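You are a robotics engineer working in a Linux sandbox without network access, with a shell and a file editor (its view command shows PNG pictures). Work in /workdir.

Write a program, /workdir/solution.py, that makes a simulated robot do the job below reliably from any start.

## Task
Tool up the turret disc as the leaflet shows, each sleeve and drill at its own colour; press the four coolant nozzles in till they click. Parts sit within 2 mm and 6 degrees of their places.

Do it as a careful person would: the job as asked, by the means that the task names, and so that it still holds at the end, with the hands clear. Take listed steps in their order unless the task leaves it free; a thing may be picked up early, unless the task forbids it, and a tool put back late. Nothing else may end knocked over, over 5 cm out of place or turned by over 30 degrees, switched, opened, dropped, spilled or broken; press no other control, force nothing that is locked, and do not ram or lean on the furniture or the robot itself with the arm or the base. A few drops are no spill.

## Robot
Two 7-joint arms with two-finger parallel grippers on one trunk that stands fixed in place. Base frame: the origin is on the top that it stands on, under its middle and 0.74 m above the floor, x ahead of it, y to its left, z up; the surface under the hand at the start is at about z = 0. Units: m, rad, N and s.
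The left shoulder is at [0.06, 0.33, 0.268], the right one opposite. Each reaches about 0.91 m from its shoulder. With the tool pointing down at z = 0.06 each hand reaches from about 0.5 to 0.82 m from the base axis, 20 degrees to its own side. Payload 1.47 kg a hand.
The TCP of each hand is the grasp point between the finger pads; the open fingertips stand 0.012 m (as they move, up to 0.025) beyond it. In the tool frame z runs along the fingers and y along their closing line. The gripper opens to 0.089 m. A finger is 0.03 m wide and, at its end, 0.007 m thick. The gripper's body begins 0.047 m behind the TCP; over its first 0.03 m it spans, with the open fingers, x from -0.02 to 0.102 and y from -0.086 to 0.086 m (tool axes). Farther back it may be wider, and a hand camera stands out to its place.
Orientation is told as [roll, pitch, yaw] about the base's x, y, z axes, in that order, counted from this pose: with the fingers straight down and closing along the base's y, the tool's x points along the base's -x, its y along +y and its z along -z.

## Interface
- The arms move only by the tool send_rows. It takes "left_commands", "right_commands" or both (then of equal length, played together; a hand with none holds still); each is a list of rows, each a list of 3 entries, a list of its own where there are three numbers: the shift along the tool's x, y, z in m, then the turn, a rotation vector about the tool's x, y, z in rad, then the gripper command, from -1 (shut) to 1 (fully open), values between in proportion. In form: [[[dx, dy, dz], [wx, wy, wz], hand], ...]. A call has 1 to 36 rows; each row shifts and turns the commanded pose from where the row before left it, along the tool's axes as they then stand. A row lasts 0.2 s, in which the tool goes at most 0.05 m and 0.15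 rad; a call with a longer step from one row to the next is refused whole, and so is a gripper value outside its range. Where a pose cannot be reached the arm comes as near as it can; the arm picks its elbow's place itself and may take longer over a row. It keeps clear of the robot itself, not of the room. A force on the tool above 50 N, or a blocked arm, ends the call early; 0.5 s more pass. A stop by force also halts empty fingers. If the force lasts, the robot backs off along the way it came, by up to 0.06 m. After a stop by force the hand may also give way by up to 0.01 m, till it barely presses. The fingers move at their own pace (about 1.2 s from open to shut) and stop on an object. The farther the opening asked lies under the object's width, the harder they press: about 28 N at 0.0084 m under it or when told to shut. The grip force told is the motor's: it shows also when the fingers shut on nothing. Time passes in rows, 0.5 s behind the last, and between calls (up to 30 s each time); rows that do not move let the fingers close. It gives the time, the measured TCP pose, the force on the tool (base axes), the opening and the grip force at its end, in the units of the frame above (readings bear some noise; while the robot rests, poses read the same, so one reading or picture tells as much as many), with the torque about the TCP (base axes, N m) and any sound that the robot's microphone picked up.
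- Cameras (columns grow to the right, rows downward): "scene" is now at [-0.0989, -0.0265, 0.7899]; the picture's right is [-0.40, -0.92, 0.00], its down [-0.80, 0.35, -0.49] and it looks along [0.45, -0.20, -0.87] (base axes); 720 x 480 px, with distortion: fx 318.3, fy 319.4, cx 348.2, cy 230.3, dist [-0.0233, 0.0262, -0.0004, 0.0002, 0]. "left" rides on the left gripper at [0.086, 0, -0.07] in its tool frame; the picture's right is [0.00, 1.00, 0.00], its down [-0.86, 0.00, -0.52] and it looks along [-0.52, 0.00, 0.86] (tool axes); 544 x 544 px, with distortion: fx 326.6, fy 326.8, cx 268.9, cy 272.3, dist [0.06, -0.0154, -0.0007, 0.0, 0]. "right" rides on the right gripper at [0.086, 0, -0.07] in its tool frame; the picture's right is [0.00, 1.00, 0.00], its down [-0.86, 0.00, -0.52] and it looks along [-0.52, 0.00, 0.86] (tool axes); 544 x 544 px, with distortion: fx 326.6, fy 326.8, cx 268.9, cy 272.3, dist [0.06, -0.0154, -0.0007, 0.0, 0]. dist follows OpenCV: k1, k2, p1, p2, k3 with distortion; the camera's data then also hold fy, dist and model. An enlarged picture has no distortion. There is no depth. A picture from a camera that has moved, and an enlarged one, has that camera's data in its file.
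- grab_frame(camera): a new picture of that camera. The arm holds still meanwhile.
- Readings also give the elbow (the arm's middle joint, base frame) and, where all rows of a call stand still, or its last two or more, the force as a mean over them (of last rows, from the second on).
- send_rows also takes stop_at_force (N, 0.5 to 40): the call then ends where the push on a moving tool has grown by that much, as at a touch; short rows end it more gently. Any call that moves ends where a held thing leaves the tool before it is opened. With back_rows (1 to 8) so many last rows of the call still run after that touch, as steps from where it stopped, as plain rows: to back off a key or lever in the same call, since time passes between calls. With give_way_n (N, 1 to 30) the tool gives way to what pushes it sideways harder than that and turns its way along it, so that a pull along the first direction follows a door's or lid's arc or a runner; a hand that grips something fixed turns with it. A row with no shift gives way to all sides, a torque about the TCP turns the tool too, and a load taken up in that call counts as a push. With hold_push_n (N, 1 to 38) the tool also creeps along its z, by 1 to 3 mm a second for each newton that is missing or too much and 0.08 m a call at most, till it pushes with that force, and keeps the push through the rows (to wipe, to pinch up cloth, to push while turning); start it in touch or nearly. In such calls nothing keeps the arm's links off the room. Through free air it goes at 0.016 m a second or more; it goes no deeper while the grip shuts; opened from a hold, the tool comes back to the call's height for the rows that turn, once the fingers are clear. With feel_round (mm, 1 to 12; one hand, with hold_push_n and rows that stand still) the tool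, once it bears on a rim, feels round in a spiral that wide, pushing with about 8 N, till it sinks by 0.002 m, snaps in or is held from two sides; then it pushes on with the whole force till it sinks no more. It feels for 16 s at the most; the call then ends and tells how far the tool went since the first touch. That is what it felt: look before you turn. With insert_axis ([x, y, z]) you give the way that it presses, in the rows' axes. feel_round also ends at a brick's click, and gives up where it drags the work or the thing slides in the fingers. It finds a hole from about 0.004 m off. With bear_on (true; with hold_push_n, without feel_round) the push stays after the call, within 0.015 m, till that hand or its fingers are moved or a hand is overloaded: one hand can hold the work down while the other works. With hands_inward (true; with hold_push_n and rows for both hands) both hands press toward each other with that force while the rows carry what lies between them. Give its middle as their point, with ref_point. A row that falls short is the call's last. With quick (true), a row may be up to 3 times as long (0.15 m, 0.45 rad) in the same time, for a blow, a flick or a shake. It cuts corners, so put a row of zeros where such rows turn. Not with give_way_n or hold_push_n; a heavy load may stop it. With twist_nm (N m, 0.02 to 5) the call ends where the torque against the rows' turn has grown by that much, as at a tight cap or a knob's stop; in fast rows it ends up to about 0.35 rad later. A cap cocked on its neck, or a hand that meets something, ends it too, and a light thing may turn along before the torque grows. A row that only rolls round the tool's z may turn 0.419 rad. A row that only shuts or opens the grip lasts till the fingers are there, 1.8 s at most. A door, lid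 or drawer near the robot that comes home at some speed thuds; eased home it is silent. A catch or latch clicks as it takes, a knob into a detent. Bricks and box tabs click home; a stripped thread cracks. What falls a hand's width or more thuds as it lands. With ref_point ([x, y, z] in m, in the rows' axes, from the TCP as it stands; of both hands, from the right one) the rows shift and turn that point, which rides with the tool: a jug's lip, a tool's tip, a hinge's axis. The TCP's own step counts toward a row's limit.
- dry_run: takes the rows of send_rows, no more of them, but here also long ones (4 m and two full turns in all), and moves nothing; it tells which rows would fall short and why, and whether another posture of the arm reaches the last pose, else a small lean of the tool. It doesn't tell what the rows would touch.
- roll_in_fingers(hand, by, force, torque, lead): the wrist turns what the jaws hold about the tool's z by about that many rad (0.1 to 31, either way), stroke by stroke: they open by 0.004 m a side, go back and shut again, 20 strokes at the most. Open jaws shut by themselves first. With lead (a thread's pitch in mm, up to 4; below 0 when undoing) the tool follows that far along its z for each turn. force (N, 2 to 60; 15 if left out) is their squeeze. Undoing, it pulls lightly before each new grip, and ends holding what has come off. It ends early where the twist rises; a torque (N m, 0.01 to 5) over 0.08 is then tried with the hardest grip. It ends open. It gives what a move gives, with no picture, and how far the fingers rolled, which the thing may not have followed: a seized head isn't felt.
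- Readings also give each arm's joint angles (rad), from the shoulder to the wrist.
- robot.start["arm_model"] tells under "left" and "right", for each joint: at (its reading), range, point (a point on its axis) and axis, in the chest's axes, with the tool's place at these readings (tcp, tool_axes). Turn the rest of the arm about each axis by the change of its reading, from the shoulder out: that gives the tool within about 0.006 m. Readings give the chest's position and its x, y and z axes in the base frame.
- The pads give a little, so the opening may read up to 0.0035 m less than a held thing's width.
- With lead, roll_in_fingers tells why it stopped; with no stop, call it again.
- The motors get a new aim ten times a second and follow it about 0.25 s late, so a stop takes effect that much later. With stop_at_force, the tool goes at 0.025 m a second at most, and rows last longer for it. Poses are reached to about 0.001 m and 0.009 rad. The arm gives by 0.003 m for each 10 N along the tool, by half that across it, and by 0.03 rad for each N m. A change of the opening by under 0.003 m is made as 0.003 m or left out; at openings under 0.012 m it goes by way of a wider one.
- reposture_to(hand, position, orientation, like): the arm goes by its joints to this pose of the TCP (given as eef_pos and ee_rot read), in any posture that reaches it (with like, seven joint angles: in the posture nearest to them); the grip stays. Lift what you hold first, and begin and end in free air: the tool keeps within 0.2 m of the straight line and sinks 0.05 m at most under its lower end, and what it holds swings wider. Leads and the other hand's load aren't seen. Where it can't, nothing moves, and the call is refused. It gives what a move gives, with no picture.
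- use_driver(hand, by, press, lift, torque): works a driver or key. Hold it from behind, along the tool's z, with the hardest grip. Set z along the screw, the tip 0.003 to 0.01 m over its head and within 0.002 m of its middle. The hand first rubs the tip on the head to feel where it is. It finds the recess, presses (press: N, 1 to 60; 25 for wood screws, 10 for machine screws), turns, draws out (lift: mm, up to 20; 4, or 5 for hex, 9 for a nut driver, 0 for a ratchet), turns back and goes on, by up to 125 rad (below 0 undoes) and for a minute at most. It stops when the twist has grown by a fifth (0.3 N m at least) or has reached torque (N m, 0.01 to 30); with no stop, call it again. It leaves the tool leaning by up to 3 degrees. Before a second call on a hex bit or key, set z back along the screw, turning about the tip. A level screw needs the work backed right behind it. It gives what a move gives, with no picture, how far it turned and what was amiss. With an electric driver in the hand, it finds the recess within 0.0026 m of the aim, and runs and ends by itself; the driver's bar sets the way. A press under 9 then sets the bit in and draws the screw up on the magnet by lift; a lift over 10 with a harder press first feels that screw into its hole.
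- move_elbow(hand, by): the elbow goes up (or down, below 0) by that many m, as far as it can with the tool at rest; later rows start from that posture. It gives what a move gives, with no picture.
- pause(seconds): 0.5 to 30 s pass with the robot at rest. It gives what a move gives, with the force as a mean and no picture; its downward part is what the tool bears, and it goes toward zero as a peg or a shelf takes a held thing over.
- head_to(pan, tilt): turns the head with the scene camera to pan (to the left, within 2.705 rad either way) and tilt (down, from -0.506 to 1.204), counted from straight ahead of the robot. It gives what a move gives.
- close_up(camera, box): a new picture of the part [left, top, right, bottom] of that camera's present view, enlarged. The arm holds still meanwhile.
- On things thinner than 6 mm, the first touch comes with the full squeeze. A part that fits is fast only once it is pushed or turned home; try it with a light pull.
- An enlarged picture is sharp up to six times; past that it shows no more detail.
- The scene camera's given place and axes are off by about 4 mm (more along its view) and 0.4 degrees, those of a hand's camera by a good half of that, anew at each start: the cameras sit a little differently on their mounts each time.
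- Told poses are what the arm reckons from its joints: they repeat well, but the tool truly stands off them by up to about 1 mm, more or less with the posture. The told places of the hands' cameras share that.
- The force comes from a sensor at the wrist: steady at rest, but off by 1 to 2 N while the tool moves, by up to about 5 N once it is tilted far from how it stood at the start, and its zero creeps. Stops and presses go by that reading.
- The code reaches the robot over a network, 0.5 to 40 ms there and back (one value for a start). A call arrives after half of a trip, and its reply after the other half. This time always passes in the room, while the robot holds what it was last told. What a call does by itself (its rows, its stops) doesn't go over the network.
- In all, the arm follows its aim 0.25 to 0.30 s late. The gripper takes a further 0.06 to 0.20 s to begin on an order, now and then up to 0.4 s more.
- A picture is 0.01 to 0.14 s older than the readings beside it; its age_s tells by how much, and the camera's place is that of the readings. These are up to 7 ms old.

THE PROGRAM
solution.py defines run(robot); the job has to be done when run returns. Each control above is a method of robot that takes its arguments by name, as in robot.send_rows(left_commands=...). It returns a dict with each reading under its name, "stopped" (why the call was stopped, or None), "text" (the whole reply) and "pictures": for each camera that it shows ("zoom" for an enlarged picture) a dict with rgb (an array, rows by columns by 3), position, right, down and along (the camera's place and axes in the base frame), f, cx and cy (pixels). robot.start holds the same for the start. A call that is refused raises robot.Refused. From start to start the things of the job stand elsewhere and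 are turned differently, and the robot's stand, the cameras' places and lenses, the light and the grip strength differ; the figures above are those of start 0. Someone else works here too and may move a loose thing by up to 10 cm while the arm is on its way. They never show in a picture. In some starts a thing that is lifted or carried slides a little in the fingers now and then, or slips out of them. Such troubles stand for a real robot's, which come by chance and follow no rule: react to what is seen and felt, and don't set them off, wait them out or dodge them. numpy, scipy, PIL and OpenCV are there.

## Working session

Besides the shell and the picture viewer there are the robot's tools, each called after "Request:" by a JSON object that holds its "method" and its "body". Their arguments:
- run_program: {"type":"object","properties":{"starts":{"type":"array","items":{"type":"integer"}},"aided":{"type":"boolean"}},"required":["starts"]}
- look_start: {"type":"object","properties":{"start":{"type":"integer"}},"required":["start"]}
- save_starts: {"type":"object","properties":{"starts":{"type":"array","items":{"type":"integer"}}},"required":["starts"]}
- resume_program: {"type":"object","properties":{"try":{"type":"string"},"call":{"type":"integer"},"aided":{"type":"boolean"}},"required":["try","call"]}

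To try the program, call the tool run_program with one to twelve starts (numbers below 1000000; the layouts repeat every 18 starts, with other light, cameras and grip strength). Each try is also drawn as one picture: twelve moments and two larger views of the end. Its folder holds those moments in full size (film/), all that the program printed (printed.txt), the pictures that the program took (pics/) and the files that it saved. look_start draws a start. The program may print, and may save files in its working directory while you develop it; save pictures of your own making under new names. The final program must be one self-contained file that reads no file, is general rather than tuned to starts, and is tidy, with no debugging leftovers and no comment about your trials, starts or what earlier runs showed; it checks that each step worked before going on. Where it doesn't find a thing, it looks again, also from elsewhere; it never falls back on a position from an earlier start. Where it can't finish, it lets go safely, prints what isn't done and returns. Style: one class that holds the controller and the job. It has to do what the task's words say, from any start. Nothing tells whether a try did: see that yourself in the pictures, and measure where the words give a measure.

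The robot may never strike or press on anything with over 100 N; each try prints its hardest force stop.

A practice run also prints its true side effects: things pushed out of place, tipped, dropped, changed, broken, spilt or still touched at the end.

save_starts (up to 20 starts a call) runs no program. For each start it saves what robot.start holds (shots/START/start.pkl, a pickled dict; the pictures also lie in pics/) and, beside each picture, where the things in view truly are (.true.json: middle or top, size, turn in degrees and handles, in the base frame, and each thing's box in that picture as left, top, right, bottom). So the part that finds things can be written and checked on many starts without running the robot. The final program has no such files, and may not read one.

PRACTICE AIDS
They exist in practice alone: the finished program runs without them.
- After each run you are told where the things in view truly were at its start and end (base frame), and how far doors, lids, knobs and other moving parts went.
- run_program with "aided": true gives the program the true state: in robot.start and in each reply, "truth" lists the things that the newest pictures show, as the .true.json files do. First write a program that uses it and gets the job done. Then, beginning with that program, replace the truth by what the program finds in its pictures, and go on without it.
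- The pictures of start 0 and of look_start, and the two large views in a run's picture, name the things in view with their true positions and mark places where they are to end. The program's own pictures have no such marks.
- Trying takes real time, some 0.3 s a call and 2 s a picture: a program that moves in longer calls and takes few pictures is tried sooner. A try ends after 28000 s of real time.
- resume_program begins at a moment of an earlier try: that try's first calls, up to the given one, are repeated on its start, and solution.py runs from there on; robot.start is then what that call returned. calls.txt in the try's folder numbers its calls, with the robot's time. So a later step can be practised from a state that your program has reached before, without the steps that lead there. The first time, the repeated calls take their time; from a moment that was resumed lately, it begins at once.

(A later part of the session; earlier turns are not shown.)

```bash
cd /workdir; sed -n 1,620p job.py
```

```text
"""Tools up the turret disc as the leaflet shows.

The hand cameras find the disc, the carriers and the racks by colour, and measure them by
fitting their edges.  Each part is then picked, measured in the fingers, set into its
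hole under a force guard, and looked at once more where it sits.
"""
import contextlib
import heapq
import itertools
from types import SimpleNamespace as Record

import cv2
import numpy as np
from numpy.linalg import inv as inverse
from scipy.optimize import least_squares, linear_sum_assignment
from scipy.spatial import ConvexHull
from scipy.spatial.transform import Rotation

PI = np.pi
HANDS = ("left", "right")
OPEN = 0.089
DOWN = np.diag([-1.0, 1.0, -1.0])
TURNS = np.arange(12) * PI / 6
MOVES_PER_PART = 16

# The leaflet: stations count anticlockwise from the arrow.
HOLDER_STATIONS = {"stopper": 5, "gold holder": 7, "silver holder": 3, "black holder": 1}
COLOUR_STATIONS = {"red": 2, "yellow": 8, "blue": 4, "green": 6}

# The kit, in metres.
DISC_TOP, HUB_TOP, STATION_CIRCLE, NOZZLE_CIRCLE = 0.070, 0.078, 0.092, 0.053
CARRIER_TOP, RACK_TOP, BLOCK_TOP = 0.040, 0.028, 0.034
CARRIER_SLOTS = (-0.093, -0.031, 0.031, 0.093)
RACK_SLOTS = (-0.084, -0.028, 0.028, 0.084)
SLEEVE_ROW, NOZZLE_ROW = -0.024, 0.026
BORE_FLOOR, BORE_TOP, FLANGE = 0.012, 0.036, 0.010
DRILL_FOOT, DRILL_BAND = 0.008, (0.038, 0.048)
DRILLS = {"green": (0.007, 0.110), "red": (0.005, 0.082), "yellow": (0.008, 0.092), "blue": (0.006, 0.102)}
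SLEEVES = ("blue", "green", "red", "yellow")
CARRIERS = {"gold carrier": ("boring holder", "gold holder", "boring holder", "silver holder"),
            "orange carrier": ("boring holder", "black holder", "boring holder", "stopper")}
RACKS = ("rack", "block", *CARRIERS)
BIT_ENDS = {"black holder": 0.052, "gold holder": 0.056, "silver holder": 0.060}
PAINT = {"table": (160, 160, 150), "steel": (150, 148, 145), "hub": (80, 82, 84), "hole": (35, 35, 33),
         "carrier": (52, 72, 102), "wood": (165, 122, 68), "paper": (175, 170, 160), "print": (95, 92, 86),
         "red": (180, 55, 50), "yellow": (205, 160, 40), "blue": (52, 85, 160), "green": (52, 130, 75),
         "boring holder": (95, 93, 92), "black holder": (55, 54, 54), "gold holder": (215, 175, 55),
         "silver holder": (195, 190, 185), "stopper": (210, 90, 38)}


class Trouble(Exception):
    """Something went amiss that another try may mend."""


class Lost(Exception):
    """The job cannot be finished."""


# ---------------------------------------------------------------- geometry

def frame(position=(0, 0, 0), axes=np.eye(3)):
    pose = np.eye(4)
    pose[:3, :3], pose[:3, 3] = axes, position
    return pose


def nudge(step):
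    """The pose of a shift and a rotation vector."""
    return frame(step[:3], Rotation.from_rotvec(step[3:]).as_matrix())


def step_of(pose):
    return np.r_[pose[:3, 3], Rotation.from_matrix(pose[:3, :3]).as_rotvec()]


def upright(x=0.0, y=0.0, z=0.0, yaw=0.0):
    return nudge([x, y, z, 0, 0, yaw])


def raised(pose, height):
    return upright(z=height) @ pose


def backed(tool, length):
    return tool @ upright(z=-length)


def tool_axes(yaw, tilt, roll=0.0):
    return Rotation.from_euler("yxz", [tilt, roll, yaw]).as_matrix() @ DOWN


def moved(pose, points):
    return np.asarray(points) @ pose[:3, :3].T + pose[:3, 3]


def moved_edges(pose, edges):
    return np.c_[moved(pose, edges[:, :3]), edges[:, 3:] @ pose[:3, :3].T]


def yaw_of(pose):
    return np.arctan2(-pose[..., 0, 1], pose[..., 1, 1])


def wrapped(angle):
    return (angle + PI) % (2 * PI) - PI


def polygon(radius, count, centre=(0, 0)):
    angles = (np.arange(count) + 0.5) * 2 * PI / count
    return np.c_[np.cos(angles), np.sin(angles)] * radius + centre


def rectangle(x0, x1, y0, y1):
    return np.array([(x0, y0), (x1, y0), (x1, y1), (x0, y1)])


def level(outline, z):
    return np.c_[outline, np.full(len(outline), z)]


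def prism(outline, z0, z1):
    return np.vstack([level(outline, z0), level(outline, z1)])


def line_edge(a, b, pitch=0.0015):
    """Points along an edge, each with its direction."""
    a, b = np.array(a, float), np.array(b, float)
    length = np.linalg.norm(b - a)
    count = max(1, int(length / pitch))
    points = a + (b - a) * ((np.arange(count) + 0.5) / count)[:, None]
    return np.c_[points, np.tile((b - a) / length, (count, 1))]


def loop_edge(outline, z, pitch=0.0015):
    corners = level(outline, z)
    return np.vstack([line_edge(a, b, pitch) for a, b in zip(corners, np.roll(corners, -1, 0))])


def ring_edge(radius, z, centre=(0, 0), pitch=0.0015):
    unit = polygon(1.0, max(16, int(2 * PI * radius / pitch)))
    return np.c_[level(unit * radius + centre, z), level(unit[:, ::-1] * (-1, 1), 0)]


def ring_edges(*rings, pitch=0.0015):
    return [ring_edge(radius, z, pitch=pitch) for radius, z in rings]


def hole_edge(radius, z, centre=(0, 0), chamfer=0.0012):
    return np.vstack([ring_edge(radius + chamfer, z, centre), ring_edge(radius, z - chamfer, centre)])


def make_shape(solids=(), edges=(), turned=(), **facts):
    """A body of convex solids and of turned sections (radius and height at either end)."""
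    solids = list(solids) + [np.vstack([level(polygon(r0, 16), z0), level(polygon(r1, 16), z1)])
                             for r0, z0, r1, z1 in turned]
    planes = [np.unique(ConvexHull(solid).equations.round(6), axis=0) for solid in solids]
    edges = np.vstack(edges) if len(edges) else np.zeros((1, 6))
    return Record(solids=solids, corners=np.vstack(solids), planes=planes, turned=turned, edges=edges,
                  points=np.vstack([*solids, edges[::4, :3]]), middle=(edges.min(0) + edges.max(0))[:3] / 2, **facts)


def make_grip(width, centres, turns=TURNS, beyond=(0, 0, 1, -1), stage=0, spare=0.012):
    """A way to grip a part: at points on its middle line, with the jaws at these turns about its axis.

    The pads have to keep beyond a plane, and can bring the part no nearer to the disc than that stage.
    """
    return Record(width=width, gap=width + spare, centres=centres, turns=turns, beyond=np.array(beyond), stage=stage)


def stem_grip(width, stem):
    return make_grip(width, [(0, 0, -0.5 * stem), (0, 0, -0.75 * stem)], beyond=(0, 0, -1, 0.0015), stage=2)


def station_pose(number, circle=STATION_CIRCLE, z=DISC_TOP):
    return upright(yaw=(number - 1) * PI / 4) @ upright(circle, 0, z)


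def part_shapes():
    """The parts, each with its origin where it rests on its axis and with x outward.

    stem and top: how far it reaches under and over the origin; sunk: how deep it goes into
    its seat; tips: the height of the fingertips on it; hold: the length that they then cover;
    keyed: whether its turn matters.  The first of its grips is the one to mount it with.
    """
    body = np.array([(-0.02, -0.023), (0.018, -0.023), (0.026, -0.015), (0.026, 0.015), (0.018, 0.023),
                     (-0.02, 0.023)])
    shank, shank_end = (0.01, -0.034, 0.01, 0), ring_edges((0.01, -0.0327), (0.0086, -0.034), pitch=0.001)
    shapes = {
        "nozzle": make_shape(
            turned=[(0.004, -0.007, 0.004, 0), (0.0075, 0, 0.0075, 0.013), (0.0056, 0.014, 0.0022, 0.026)],
            edges=ring_edges((0.004, -0.0062), (0.0075, 0.0003), (0.0075, 0.0129), (0.0065, 0.014), (0.0022, 0.026),
                             (0.0012, 0.026), pitch=0.001),
            stem=0.007, top=0.026, sunk=0.007, tips=0.002, hold=0.011, keyed=False,
            grips=[make_grip(0.015, [(0, 0, 0.0075), (0, 0, 0.01)])]),
        "stopper": make_shape(
            turned=[(0.01, -0.022, 0.01, 0), (0.017, 0, 0.017, 0.0125), (0.017, 0.0125, 0.0155, 0.014)],
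            edges=ring_edges((0.01, -0.0205), (0.0086, -0.022), (0.017, 0.0004), (0.017, 0.0125), (0.0155, 0.014)),
            stem=0.022, top=0.014, sunk=0.022, tips=0.002, hold=0.011, keyed=False,
            grips=[make_grip(0.034, [(0, 0, 0.0075)]), stem_grip(0.02, 0.022)]),
        "boring holder": make_shape(
            solids=[prism(body, 0, BORE_FLOOR)], turned=[shank, (0.0195, BORE_FLOOR, 0.0195, BORE_TOP)],
            edges=[loop_edge(body, 0.0002), loop_edge(body, BORE_FLOOR - 0.0001), hole_edge(0.01275, BORE_TOP)]
            + shank_end + ring_edges((0.0195, BORE_TOP - 0.0005), (0.019, BORE_TOP)),
            stem=0.034, top=BORE_TOP, sunk=0.034, tips=0.015, hold=0.021, keyed=True,
            grips=[make_grip(0.039, [(0, 0, 0.0255), (0, 0, 0.03)], beyond=(0, 0, 1, BORE_FLOOR + 0.0015)),
                   make_grip(0.046, [(0, 0, 0.006)], (0, PI), stage=1), stem_grip(0.02, 0.034)])}
    for name, end in BIT_ENDS.items():
        shapes[name] = make_shape(
            solids=[prism(body, 0, 0.024), prism(rectangle(0.026, end, -0.008, 0.008), 0.003, 0.02)], turned=[shank],
            edges=[loop_edge(body, 0.0003), loop_edge(body, 0.0238), *shank_end]
            + [line_edge((*corner, 0), (*corner, 0.024)) for corner in body]
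            + [ring_edge(radius, 0.0257, (x, 0)) for x in (-0.006, 0.012) for radius in (0.0045, 0.0022)],
            stem=0.034, top=0.0257, sunk=0.034, tips=0.004, hold=0.02, keyed=True,
            grips=[make_grip(0.046, [(0, 0, 0.014)], (0, PI), spare=0.007), stem_grip(0.02, 0.034),
                   make_grip(0.016, [(0.036, 0, 0.0115)], (0, PI), (1, 0, 0, 0.0275), stage=1)])
    for colour, (radius, length) in DRILLS.items():
        shapes[colour + " sleeve"] = make_shape(
            turned=[(0.0125, -0.021, 0.0125, 0), (0.017, 0, 0.017, FLANGE)],
            edges=ring_edges((0.0125, -0.02), (0.017, 0.0004), (0.017, FLANGE - 0.0005), (0.0165, FLANGE),
                             (radius + 0.00025, -0.021)) + [hole_edge(radius + 0.00025, FLANGE)],
            stem=0.021, top=FLANGE, sunk=0.021, tips=0.0015, hold=0.008, keyed=False,
            grips=[make_grip(0.034, [(0, 0, 0.0055)]), stem_grip(0.025, 0.021)])
        shapes[colour + " drill"] = make_shape(
            solids=[prism(polygon(radius, 12), 0.05, length)], turned=[(radius, 0, radius, 0.05)],
            edges=ring_edges(*[(radius, z) for z in (0.0008, *DRILL_BAND)], pitch=0.0005),
            stem=0.0, top=length, sunk=BORE_TOP + FLANGE - BORE_FLOOR, tips=length - 0.034, hold=0.032, keyed=False,
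            grips=[make_grip(2 * radius, [(0, 0, z) for z in np.linspace(length - 0.018, 0.012, 4)])])
    return shapes


def fixture_shapes():
    def slab(half_x, half_y, top):
        outline = rectangle(-half_x, half_x, -half_y, half_y)
        return make_shape([prism(outline, 0, top)], [loop_edge(outline, top, 0.002)], top=top, half=(half_x, half_y))

    rim, hub = polygon(0.12 / np.cos(PI / 8), 8), polygon(0.0714 / np.cos(PI / 8), 8)
    edges = [loop_edge(rim, DISC_TOP, 0.003), loop_edge(hub, DISC_TOP, 0.002), loop_edge(hub, HUB_TOP - 0.0012, 0.002),
             loop_edge(0.983 * hub, HUB_TOP, 0.002)]
    edges += [hole_edge(0.0102, DISC_TOP, station_pose(n)[:2, 3]) for n in range(1, 9)]
    for number in COLOUR_STATIONS.values():
        centre = station_pose(number, NOZZLE_CIRCLE)[:2, 3]
        edges += [ring_edge(0.013, HUB_TOP, centre), hole_edge(0.0042, HUB_TOP, centre)]
    stand = [(x, y, z) for x in (-0.21, 0.21) for y, z in ((-0.097, 0), (0.097, 0), (0.053, 0.265), (0.058, 0.265))]
    shapes = {name: slab(0.04, 0.13, CARRIER_TOP) for name in CARRIERS}
    shapes.update(
        disc=make_shape([prism(rim, 0, DISC_TOP), prism(hub, DISC_TOP, HUB_TOP - 0.0013)], edges, top=HUB_TOP, half=(0.1, 0.1)),
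        rack=slab(0.05, 0.115, RACK_TOP), block=slab(0.035, 0.115, BLOCK_TOP), leaflet=make_shape([np.array(stand)]))
    return shapes


def fingertip(opening):
    """How far the fingertips stand beyond the TCP; they swing on links."""
    return np.sqrt(0.055 ** 2 - (opening / 2 - 0.009) ** 2) - 0.030


def gripper_boxes(opening):
    """The gripper as boxes (x0, x1, y0, y1, z0, z1) in the tool frame."""
    tip, pad = fingertip(opening), opening / 2
    finger = [(-0.015, 0.015, pad, pad + 0.007, tip - 0.012, tip),
              (-0.0155, 0.0155, pad, pad + 0.013, tip - 0.040, tip - 0.012),
              (-0.015, 0.015, pad - 0.003, pad + 0.022, tip - 0.055, tip - 0.040),
              (-0.010, 0.010, pad - 0.005, pad + 0.043, tip - 0.090, tip - 0.055)]
    return finger + [(x0, x1, -y1, -y0, z0, z1) for x0, x1, y0, y1, z0, z1 in finger] + [
        (-0.028, 0.028, -0.051, 0.051, -0.08, -0.045), (-0.056, 0.04, -0.051, 0.051, -0.19, -0.08),
        (-0.055, 0.055, -0.055, 0.055, -0.29, -0.19), (0.072, 0.12, -0.02, 0.02, -0.11, -0.058)]


def box_planes(box):
    return np.c_[np.repeat(np.eye(3), 2, 0) * np.tile([-1, 1], 3)[:, None], np.array(box) * np.tile([1, -1], 3)]


def box_points(box, pitch):
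    spans = [np.linspace(a, b, int(np.ceil((b - a) / pitch)) + 1) for a, b in np.reshape(box, (3, 2))]
    return np.array(list(itertools.product(*spans)))


def colour_features(rgb):
    """Brightness and two colour differences in logarithms, so that a cast is only an offset."""
    logs = np.log(np.asarray(rgb, np.float32) + 12)
    return (logs @ np.array([[0.2, 1, 0.5], [0.2, -1, 0.5], [0.2, 0, -1]])).astype(np.float32)


def sample(image, uv):
    uv = np.asarray(uv, np.float32)
    flat = uv.reshape(-1, uv.shape[-2], 2)
    values = cv2.remap(image, flat[..., 0], flat[..., 1], cv2.INTER_LINEAR, borderMode=cv2.BORDER_REPLICATE)
    return values.reshape(*uv.shape[:-1], -1)


def contrast(image, scale):
    """The products of the gradients (xx, xy, yy) at a scale in pixels."""
    smooth = cv2.GaussianBlur(image, (0, 0), 0.7 * scale)
    dx, dy = (cv2.Sobel(smooth, -1, *order) * scale / 8 for order in ((1, 0), (0, 1)))
    return np.dstack([(dx * dx).sum(2), (dx * dy).sum(2), (dy * dy).sum(2)])


def edginess(products, normal):
    """How clearly such products show an edge with that normal, from 0 to 1."""
    xx, xy, yy = np.moveaxis(products, -1, 0)
    across = xx * normal[..., 0] ** 2 + 2 * xy * normal[..., 0] * normal[..., 1] + yy * normal[..., 1] ** 2
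    across, along = np.sqrt(np.abs(across)), np.sqrt(np.abs(xx + yy - across))
    return np.maximum(across - 1.5 * along, 0) / (across + 5)


def project(view, points):
    local = moved(inverse(view.eye), points)
    return local[..., :2] / np.maximum(local[..., 2:], 1e-3) * view.f + view.centre


class TurretJob:
    """The controller of both arms and the job they do."""

    def __init__(self, robot):
        self.robot = robot
        self.readings = dict(robot.start)
        self.shapes = {**part_shapes(), **fixture_shapes()}
        self.fixtures, self.parts, self.free_spots = {}, [], []
        self.table = Record(name="table", pose=np.eye(4))
        self.todo = self.steps()
        self.held = self.in_hand = None
        self.hand = "right"
        self.opening = {hand: OPEN for hand in HANDS}
        self.aim = {hand: self.tool(hand) for hand in HANDS}
        self.calibrated = set()
        self.clicked = False
        self.mount, self.shoulder = {}, {}
        chest = frame(robot.start["chest position"], np.transpose(robot.start["chest axes"]))
        for hand in HANDS:
            picture = robot.start["pictures"][hand]
            axes = Rotation.from_matrix(np.transpose([picture[k] for k in ("right", "down", "along")])).as_matrix()
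            self.mount[hand] = inverse(self.tool(hand)) @ frame(picture["position"], axes)
            self.shoulder[hand] = moved(chest, robot.start["arm_model"][hand]["point"][0])
        self.lens = {hand: robot.start["pictures"][hand] for hand in HANDS}
        column = make_shape(turned=[(0.07, 0, 0.055, 0.35)])
        self.columns = [Record(shape=column, pose=upright(*place[:2]))
                        for place in (chest[:3, 3], *self.shoulder.values())]

    def note(self, *words):
        pass

    # ------------------------------------------------------------ moving

    def tool(self, hand=None):
        hand = hand or self.hand
        axes = Rotation.from_euler("xyz", self.readings[hand + "_ee_rot"]).as_matrix() @ DOWN
        return frame(self.readings[hand + "_eef_pos"], axes)

    def force(self):
        return np.array(self.readings[self.hand + "_force"])

    def width(self):
        return self.readings[self.hand + "_gripper_width"]

    def rows_through(self, poses):
        grip = float(2 * self.opening[self.hand] / OPEN - 1)
        poses = [self.aim[self.hand], *poses]
        steps = [step_of(inverse(a) @ b).tolist() for a, b in zip(poses, poses[1:])]
        return {self.hand + "_commands": [[step[:3], step[3:], grip] for step in steps]}

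    def send(self, poses, loaded=False, **options):
        """Plays rows through the poses and keeps track of the commanded pose; gives why they ended early."""
        for first in range(0, len(poses), 36):
            chunk = poses[first:first + 36]
            self.readings = self.robot.send_rows(**self.rows_through(chunk), **options)
            stopped = self.readings["stopped"] or ("out of reach" if "out of reach" in self.readings["text"] else None)
            miss = step_of(inverse(chunk[-1]) @ self.tool())
            miss[:3] *= 1 if stopped or np.linalg.norm(miss[:3]) > 0.0015 else 0.5
            miss[3:] *= 1 if np.linalg.norm(miss[3:]) > 0.03 else 0.1
            self.aim[self.hand] = chunk[-1] if loaded and not stopped else chunk[-1] @ nudge(miss)
            self.clicked |= "snap" in str(self.readings.get("heard")) or "click" in str(self.readings.get("heard"))
            if stopped:
                return stopped
        return None

    def stay(self, rows=1, **options):
        return self.send([self.aim[self.hand]] * rows, **options)

    @staticmethod
    def straight(start, goal, pitch=0.03):
        turn = step_of(inverse(start) @ goal)[3:]
        shift = goal[:3, 3] - start[:3, 3]
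        count = int(max(np.linalg.norm(shift) / pitch, np.linalg.norm(turn) / 0.1)) + 1
        return [frame(start[:3, 3] + shift * share, start[:3, :3] @ Rotation.from_rotvec(turn * share).as_matrix())
                for share in np.arange(1, count + 1) / count]

    def follow(self, poses):
        stopped = self.send(poses + poses[-1:])
        self.check_hold(stopped)
        if stopped:
            raise Trouble(f"a move ended early ({stopped})")

    def shift_to(self, goal, pitch=0.03):
        self.follow(self.straight(self.aim[self.hand], goal, pitch))

    def set_opening(self, opening):
        self.opening[self.hand] = float(np.clip(opening, 0, OPEN))
        self.stay()

    def polar(self, pose, hand=None):
        """Bearing and distance from the shoulder, height, twist from that bearing, tilt and roll."""
        x, y = pose[:2, 3] - self.shoulder[hand or self.hand][:2]
        bearing = np.arctan2(y, x)
        return np.array([bearing, np.hypot(x, y), pose[2, 3], (yaw_of(pose) - bearing) % (2 * PI),
                         np.arctan2(pose[2, 0], -pose[2, 2]), np.arcsin(np.clip(pose[2, 1], -1, 1))])

    def polar_now(self):
        place = self.polar(self.aim[self.hand])
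        wrist = self.readings[self.hand + "_joint angles"][6]
        twist = PI - wrist if self.hand == "right" else PI + wrist
        place[3] = twist + wrapped(place[3] - twist)
        return place

    def from_polar(self, place):
        bearing, distance, z, twist, tilt, roll = place
        x, y = self.shoulder[self.hand][:2] + distance * np.array([np.cos(bearing), np.sin(bearing)])
        return frame((x, y, z), tool_axes(bearing + twist, tilt, roll))

    def sweep(self, places):
        poses = []
        for a, b in zip(places, places[1:]):
            change = np.asarray(b) - a
            length = np.linalg.norm(change[:3] * (max(a[1], b[1]), 1, 1))
            turn = np.hypot(abs(change[0] + change[3]) + 0.5 * abs(change[4]), np.hypot(*change[4:]))
            count = int(max(length / 0.04, turn / 0.14)) + 1
            poses += [self.from_polar(a + change * (i + 1) / count) for i in range(count)]
        return poses

    def in_reach(self, poses, keep=()):
        """Asks the robot whether it could pass these poses, thinned out but for those to keep."""
        spread = np.linspace(0, len(poses) - 1, min(len(poses), 35 - len(keep))).round().astype(int)
        rows = self.rows_through(poses[i] for i in sorted({*spread, *keep, len(poses) - 1}))
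        try:
            text = self.robot.dry_run(**rows)["text"]
        except self.robot.Refused:
            return False
        if "fall short" in text:
            self.note(text)
        return "fall short" not in text

    def posture(self, poses, hand=None):
        """About how far the wrist is from the shoulder, and how far the tool is bent down from the forearm."""
        poses = np.asarray(poses)
        along = poses[..., :3, 2]
        arm = poses[..., :3, 3] - 0.247 * along - self.shoulder[hand or self.hand]
        ahead, out = (arm * along).sum(-1), np.hypot(arm[..., 0], arm[..., 1])
        stretch = np.hypot(ahead, np.linalg.norm(arm - ahead[..., None] * along, axis=-1) - 0.076)
        pitch = np.arctan2(-along[..., 2], (arm * along)[..., :2].sum(-1) / out)
        forearm = (np.arccos(np.clip((stretch ** 2 + 0.0347) / (0.7024 * stretch), -1, 1)) + 0.2225
                   - np.arctan2(arm[..., 2] - 0.076 * np.cos(pitch), out - 0.076 * np.sin(pitch)))
        return stretch, pitch - forearm

    @staticmethod
    def slack(part, in_hand):
        """How far a part may yet slide down in the fingers."""
        tips = moved(inverse(in_hand), (0, 0, fingertip(part.grip.width)))[2]
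        return max(part.shape.tips + part.shape.hold - tips, 0.002)

    def outline(self, opening, part=None, in_hand=None):
        """Points all over the gripper and the part in it, also where that may slide to, in the tool frame."""
        points = [box_points(box, 0.008 if box[5] > -0.035 else 0.02) for box in gripper_boxes(opening)]
        if part:
            body = part.shape.points
            points += [moved(in_hand, body), moved(in_hand, body - (0, 0, self.slack(part, in_hand)))]
        return np.vstack(points)

    def clearance(self, poses, points, without=(), things=None):
        """The least gap between those points, carried through the poses, and these things or all that stands about."""
        cloud = np.vstack([moved(pose, points) for pose in poses])
        least = min(cloud[:, 2].min(), 0.03)
        for thing in things or [*self.fixtures.values(), *self.parts, *self.columns]:
            if thing is self.held or thing.pose is None or any(thing is other for other in without):
                continue
            corners = moved(thing.pose, thing.shape.corners)
            near = cloud[((cloud > corners.min(0) - least) & (cloud < corners.max(0) + least)).all(1)]
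            if len(near):
                local = moved(inverse(thing.pose), near)
                least = min([least] + [(local @ p[:, :3].T + p[:, 3]).max(1).min() for p in thing.shape.planes])
            if least < -0.005:
                break
        return least

    def routes(self, start, goal, points, without=()):
        """Clear ways between two polar places, lowest first."""
        ends = min(self.clearance([self.from_polar(place)], points, without) for place in (start, goal))
        need = min(0.018, 0.8 * ends)
        low = max(start[2], goal[2])
        for rise, pull in itertools.product((0, 0.03, 0.06, 0.1, 0.15, 0.22), (False, True)):
            over = [np.r_[place[:2], low + rise, place[3:]] for place in (start, goal)]
            if pull:
                for place in over:
                    place[1], place[4:] = np.clip(place[1], 0.27, 0.55), 0
            poses = self.sweep([start, *over, goal])
            stretch, bend = self.posture(poses)
            if (stretch.max() < 0.648 and bend.min() >= min(0.2, bend[0], bend[-1])
                    and self.clearance(poses, points, without) >= need):
                yield poses

    def try_travel(self, goal):
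        points = self.outline(self.width(), self.held, self.in_hand)
        for poses in itertools.islice(self.routes(self.polar_now(), self.polar(goal), points), 4):
            if self.in_reach(poses):
                self.follow(poses + [goal])
                return True
        return False

    def travel(self, goal):
        if not self.try_travel(goal):
            raise Trouble("there is no clear way")

    def rise(self):
        """Lifts the hand over everything on the table."""
        start = self.polar_now()
        if start[2] < 0.33:
            top = np.r_[start[0], np.clip(start[1], 0.27, 0.55), 0.35, start[3:]]
            self.follow(self.sweep([start, start + (0, 0, 0.02, 0, 0, 0), top]))

    def unwind(self):
        """Brings the arm back to its plain posture, elbow over the shoulder, if it has wound far from that."""
        joints = self.readings[self.hand + "_joint angles"]
        if max(abs(joints[2]), abs(joints[4])) < 1.5 and joints[5] > 0.1:
            return
        with contextlib.suppress(Trouble):
            self.rise()
        bearing, _, height, twist = self.polar(self.tool())[:4]
        side = 1 if self.hand == "right" else -1
        for twist in (np.clip(twist, 1, 2 * PI - 1), PI, PI / 2, 3 * PI / 2) if height > 0.3 else ():
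            with contextlib.suppress(self.robot.Refused):
                self.readings = self.robot.reposture_to(
                    hand=self.hand, position=self.from_polar((bearing, 0.4, 0.42, 0, 0, 0))[:3, 3].tolist(),
                    orientation=[0.0, 0.0, float(wrapped(bearing + twist))],
                    like=[float(side * bearing), -0.2, 0.0, 1.7, 0.0, 1.6, float(side * (PI - twist))])
                self.note("unwound", joints, self.readings[self.hand + "_joint angles"], self.readings["stopped"])
                self.aim[self.hand] = self.tool()
                self.check_hold(self.readings["stopped"])
                return

    def park(self):
        """Takes the hand aside, with the elbow up."""
        self.unwind()
        self.rise()
        start = self.polar_now()
        aside = np.array([1.3 if self.hand == "left" else -1.3, 0.33, 0.38, np.clip(start[3], 1, 2 * PI - 1), 0, 0])
        self.follow(self.sweep([start, aside]))
        self.readings = self.robot.move_elbow(hand=self.hand, by=0.3)
        self.aim[self.hand] = self.tool()

    def hands(self):
        return sorted(HANDS, key=lambda hand: hand != self.hand)

    def switch(self, hand):
        """Makes this the working hand, with the other one out of its way."""
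        if hand != self.hand:
            self.park()
            self.hand = hand

    def use(self, hand):
        self.switch(hand)
        if hand not in self.calibrated:
            self.calibrate()

    # ------------------------------------------------------------ seeing

    def look(self, points=None):
        """A picture of the whole view, or enlarged round these points."""
        lens, tool = self.lens[self.hand], self.tool()
        size = lens["rgb"].shape[0]
        view = Record(eye=tool @ self.mount[self.hand], f=lens["f"], centre=np.array([lens["cx"], lens["cy"]]),
                      tool=tool, opening=self.width())
        box = [0, 0, size, size]
        if points is not None:
            uv = np.clip(project(view, points), 0, size)
            side = int(np.clip(np.ptp(uv, axis=0).max(), size / 5, size))
            left, top = np.clip((uv.min(0) + uv.max(0) - side) / 2, 0, size - side).astype(int)
            box = [int(left), int(top), int(left) + side, int(top) + side]
        picture = self.robot.close_up(camera=self.hand, box=box)["pictures"]["zoom"]
        view.f, view.centre = picture["f"], np.array([picture["cx"], picture["cy"]])
        view.rgb = picture["rgb"].astype(np.float32)
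        view.image = cv2.GaussianBlur(view.rgb, (0, 0), 0.7) * (120 / max(np.percentile(view.rgb, 75), 20))
        return view

    @staticmethod
    def around(pose, half, z0=0.0, z1=0.0):
        return moved(pose, prism(polygon(half, 8), z0, z1))

    def unhidden(self, view, points, things=None):
        """Which points lie in the picture with nothing before them, of these things or of all that is known."""
        uv = project(view, points)
        seen = ((uv > 6) & (uv < len(view.rgb) - 7)).all(1)
        blinds = [(view.tool, [box_planes(box) for box in gripper_boxes(view.opening)[:-1]], 0.0015)]
        blinds += [(thing.pose, thing.shape.planes, -0.0002)
                   for thing in things or [*self.fixtures.values(), *self.parts] if thing.pose is not None]
        for pose, solids, margin in blinds:
            eye, local = moved(inverse(pose), view.eye[:3, 3]), moved(inverse(pose), points)
            nearly = 1 - 0.002 / np.linalg.norm(local - eye, axis=1)
            for planes in solids:
                outside = planes[:, :3] @ eye + planes[:, 3] - margin
                rate = (local - eye) @ planes[:, :3].T
                cross = -outside / np.where(np.abs(rate) < 1e-9, 1e-9, rate)
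                enter = np.where(rate < 0, cross, 0).max(1)
                leave = np.minimum(np.where(rate >= 0, cross, 1).min(1), nearly)
                seen &= enter >= leave
        return seen

    def edges_in(self, view, things, blinds=None):
        """The edges and the sides of turned sections that this view shows of the things."""
        found = []
        for thing in things:
            eye = moved(inverse(thing.pose), view.eye[:3, 3])
            edges = [thing.shape.edges]
            for r0, z0, r1, z1 in thing.shape.turned:
                share = (r0 + (r1 - r0) * (eye[2] - z0) / (z1 - z0)) / max(np.hypot(*eye[:2]), 1e-6)
                for sign in (-1, 1) if abs(share) < 0.9 else ():
                    angle = np.arctan2(eye[1], eye[0]) + sign * np.arccos(share)
                    out = np.array([np.cos(angle), np.sin(angle)])
                    edges.append(line_edge((*out * r0, z0), (*out * r1, z1)))
            found.append(moved_edges(thing.pose, np.vstack(edges)))
        edges = np.vstack(found)
        return edges[self.unhidden(view, edges[:, :3], blinds)]

    @staticmethod
```

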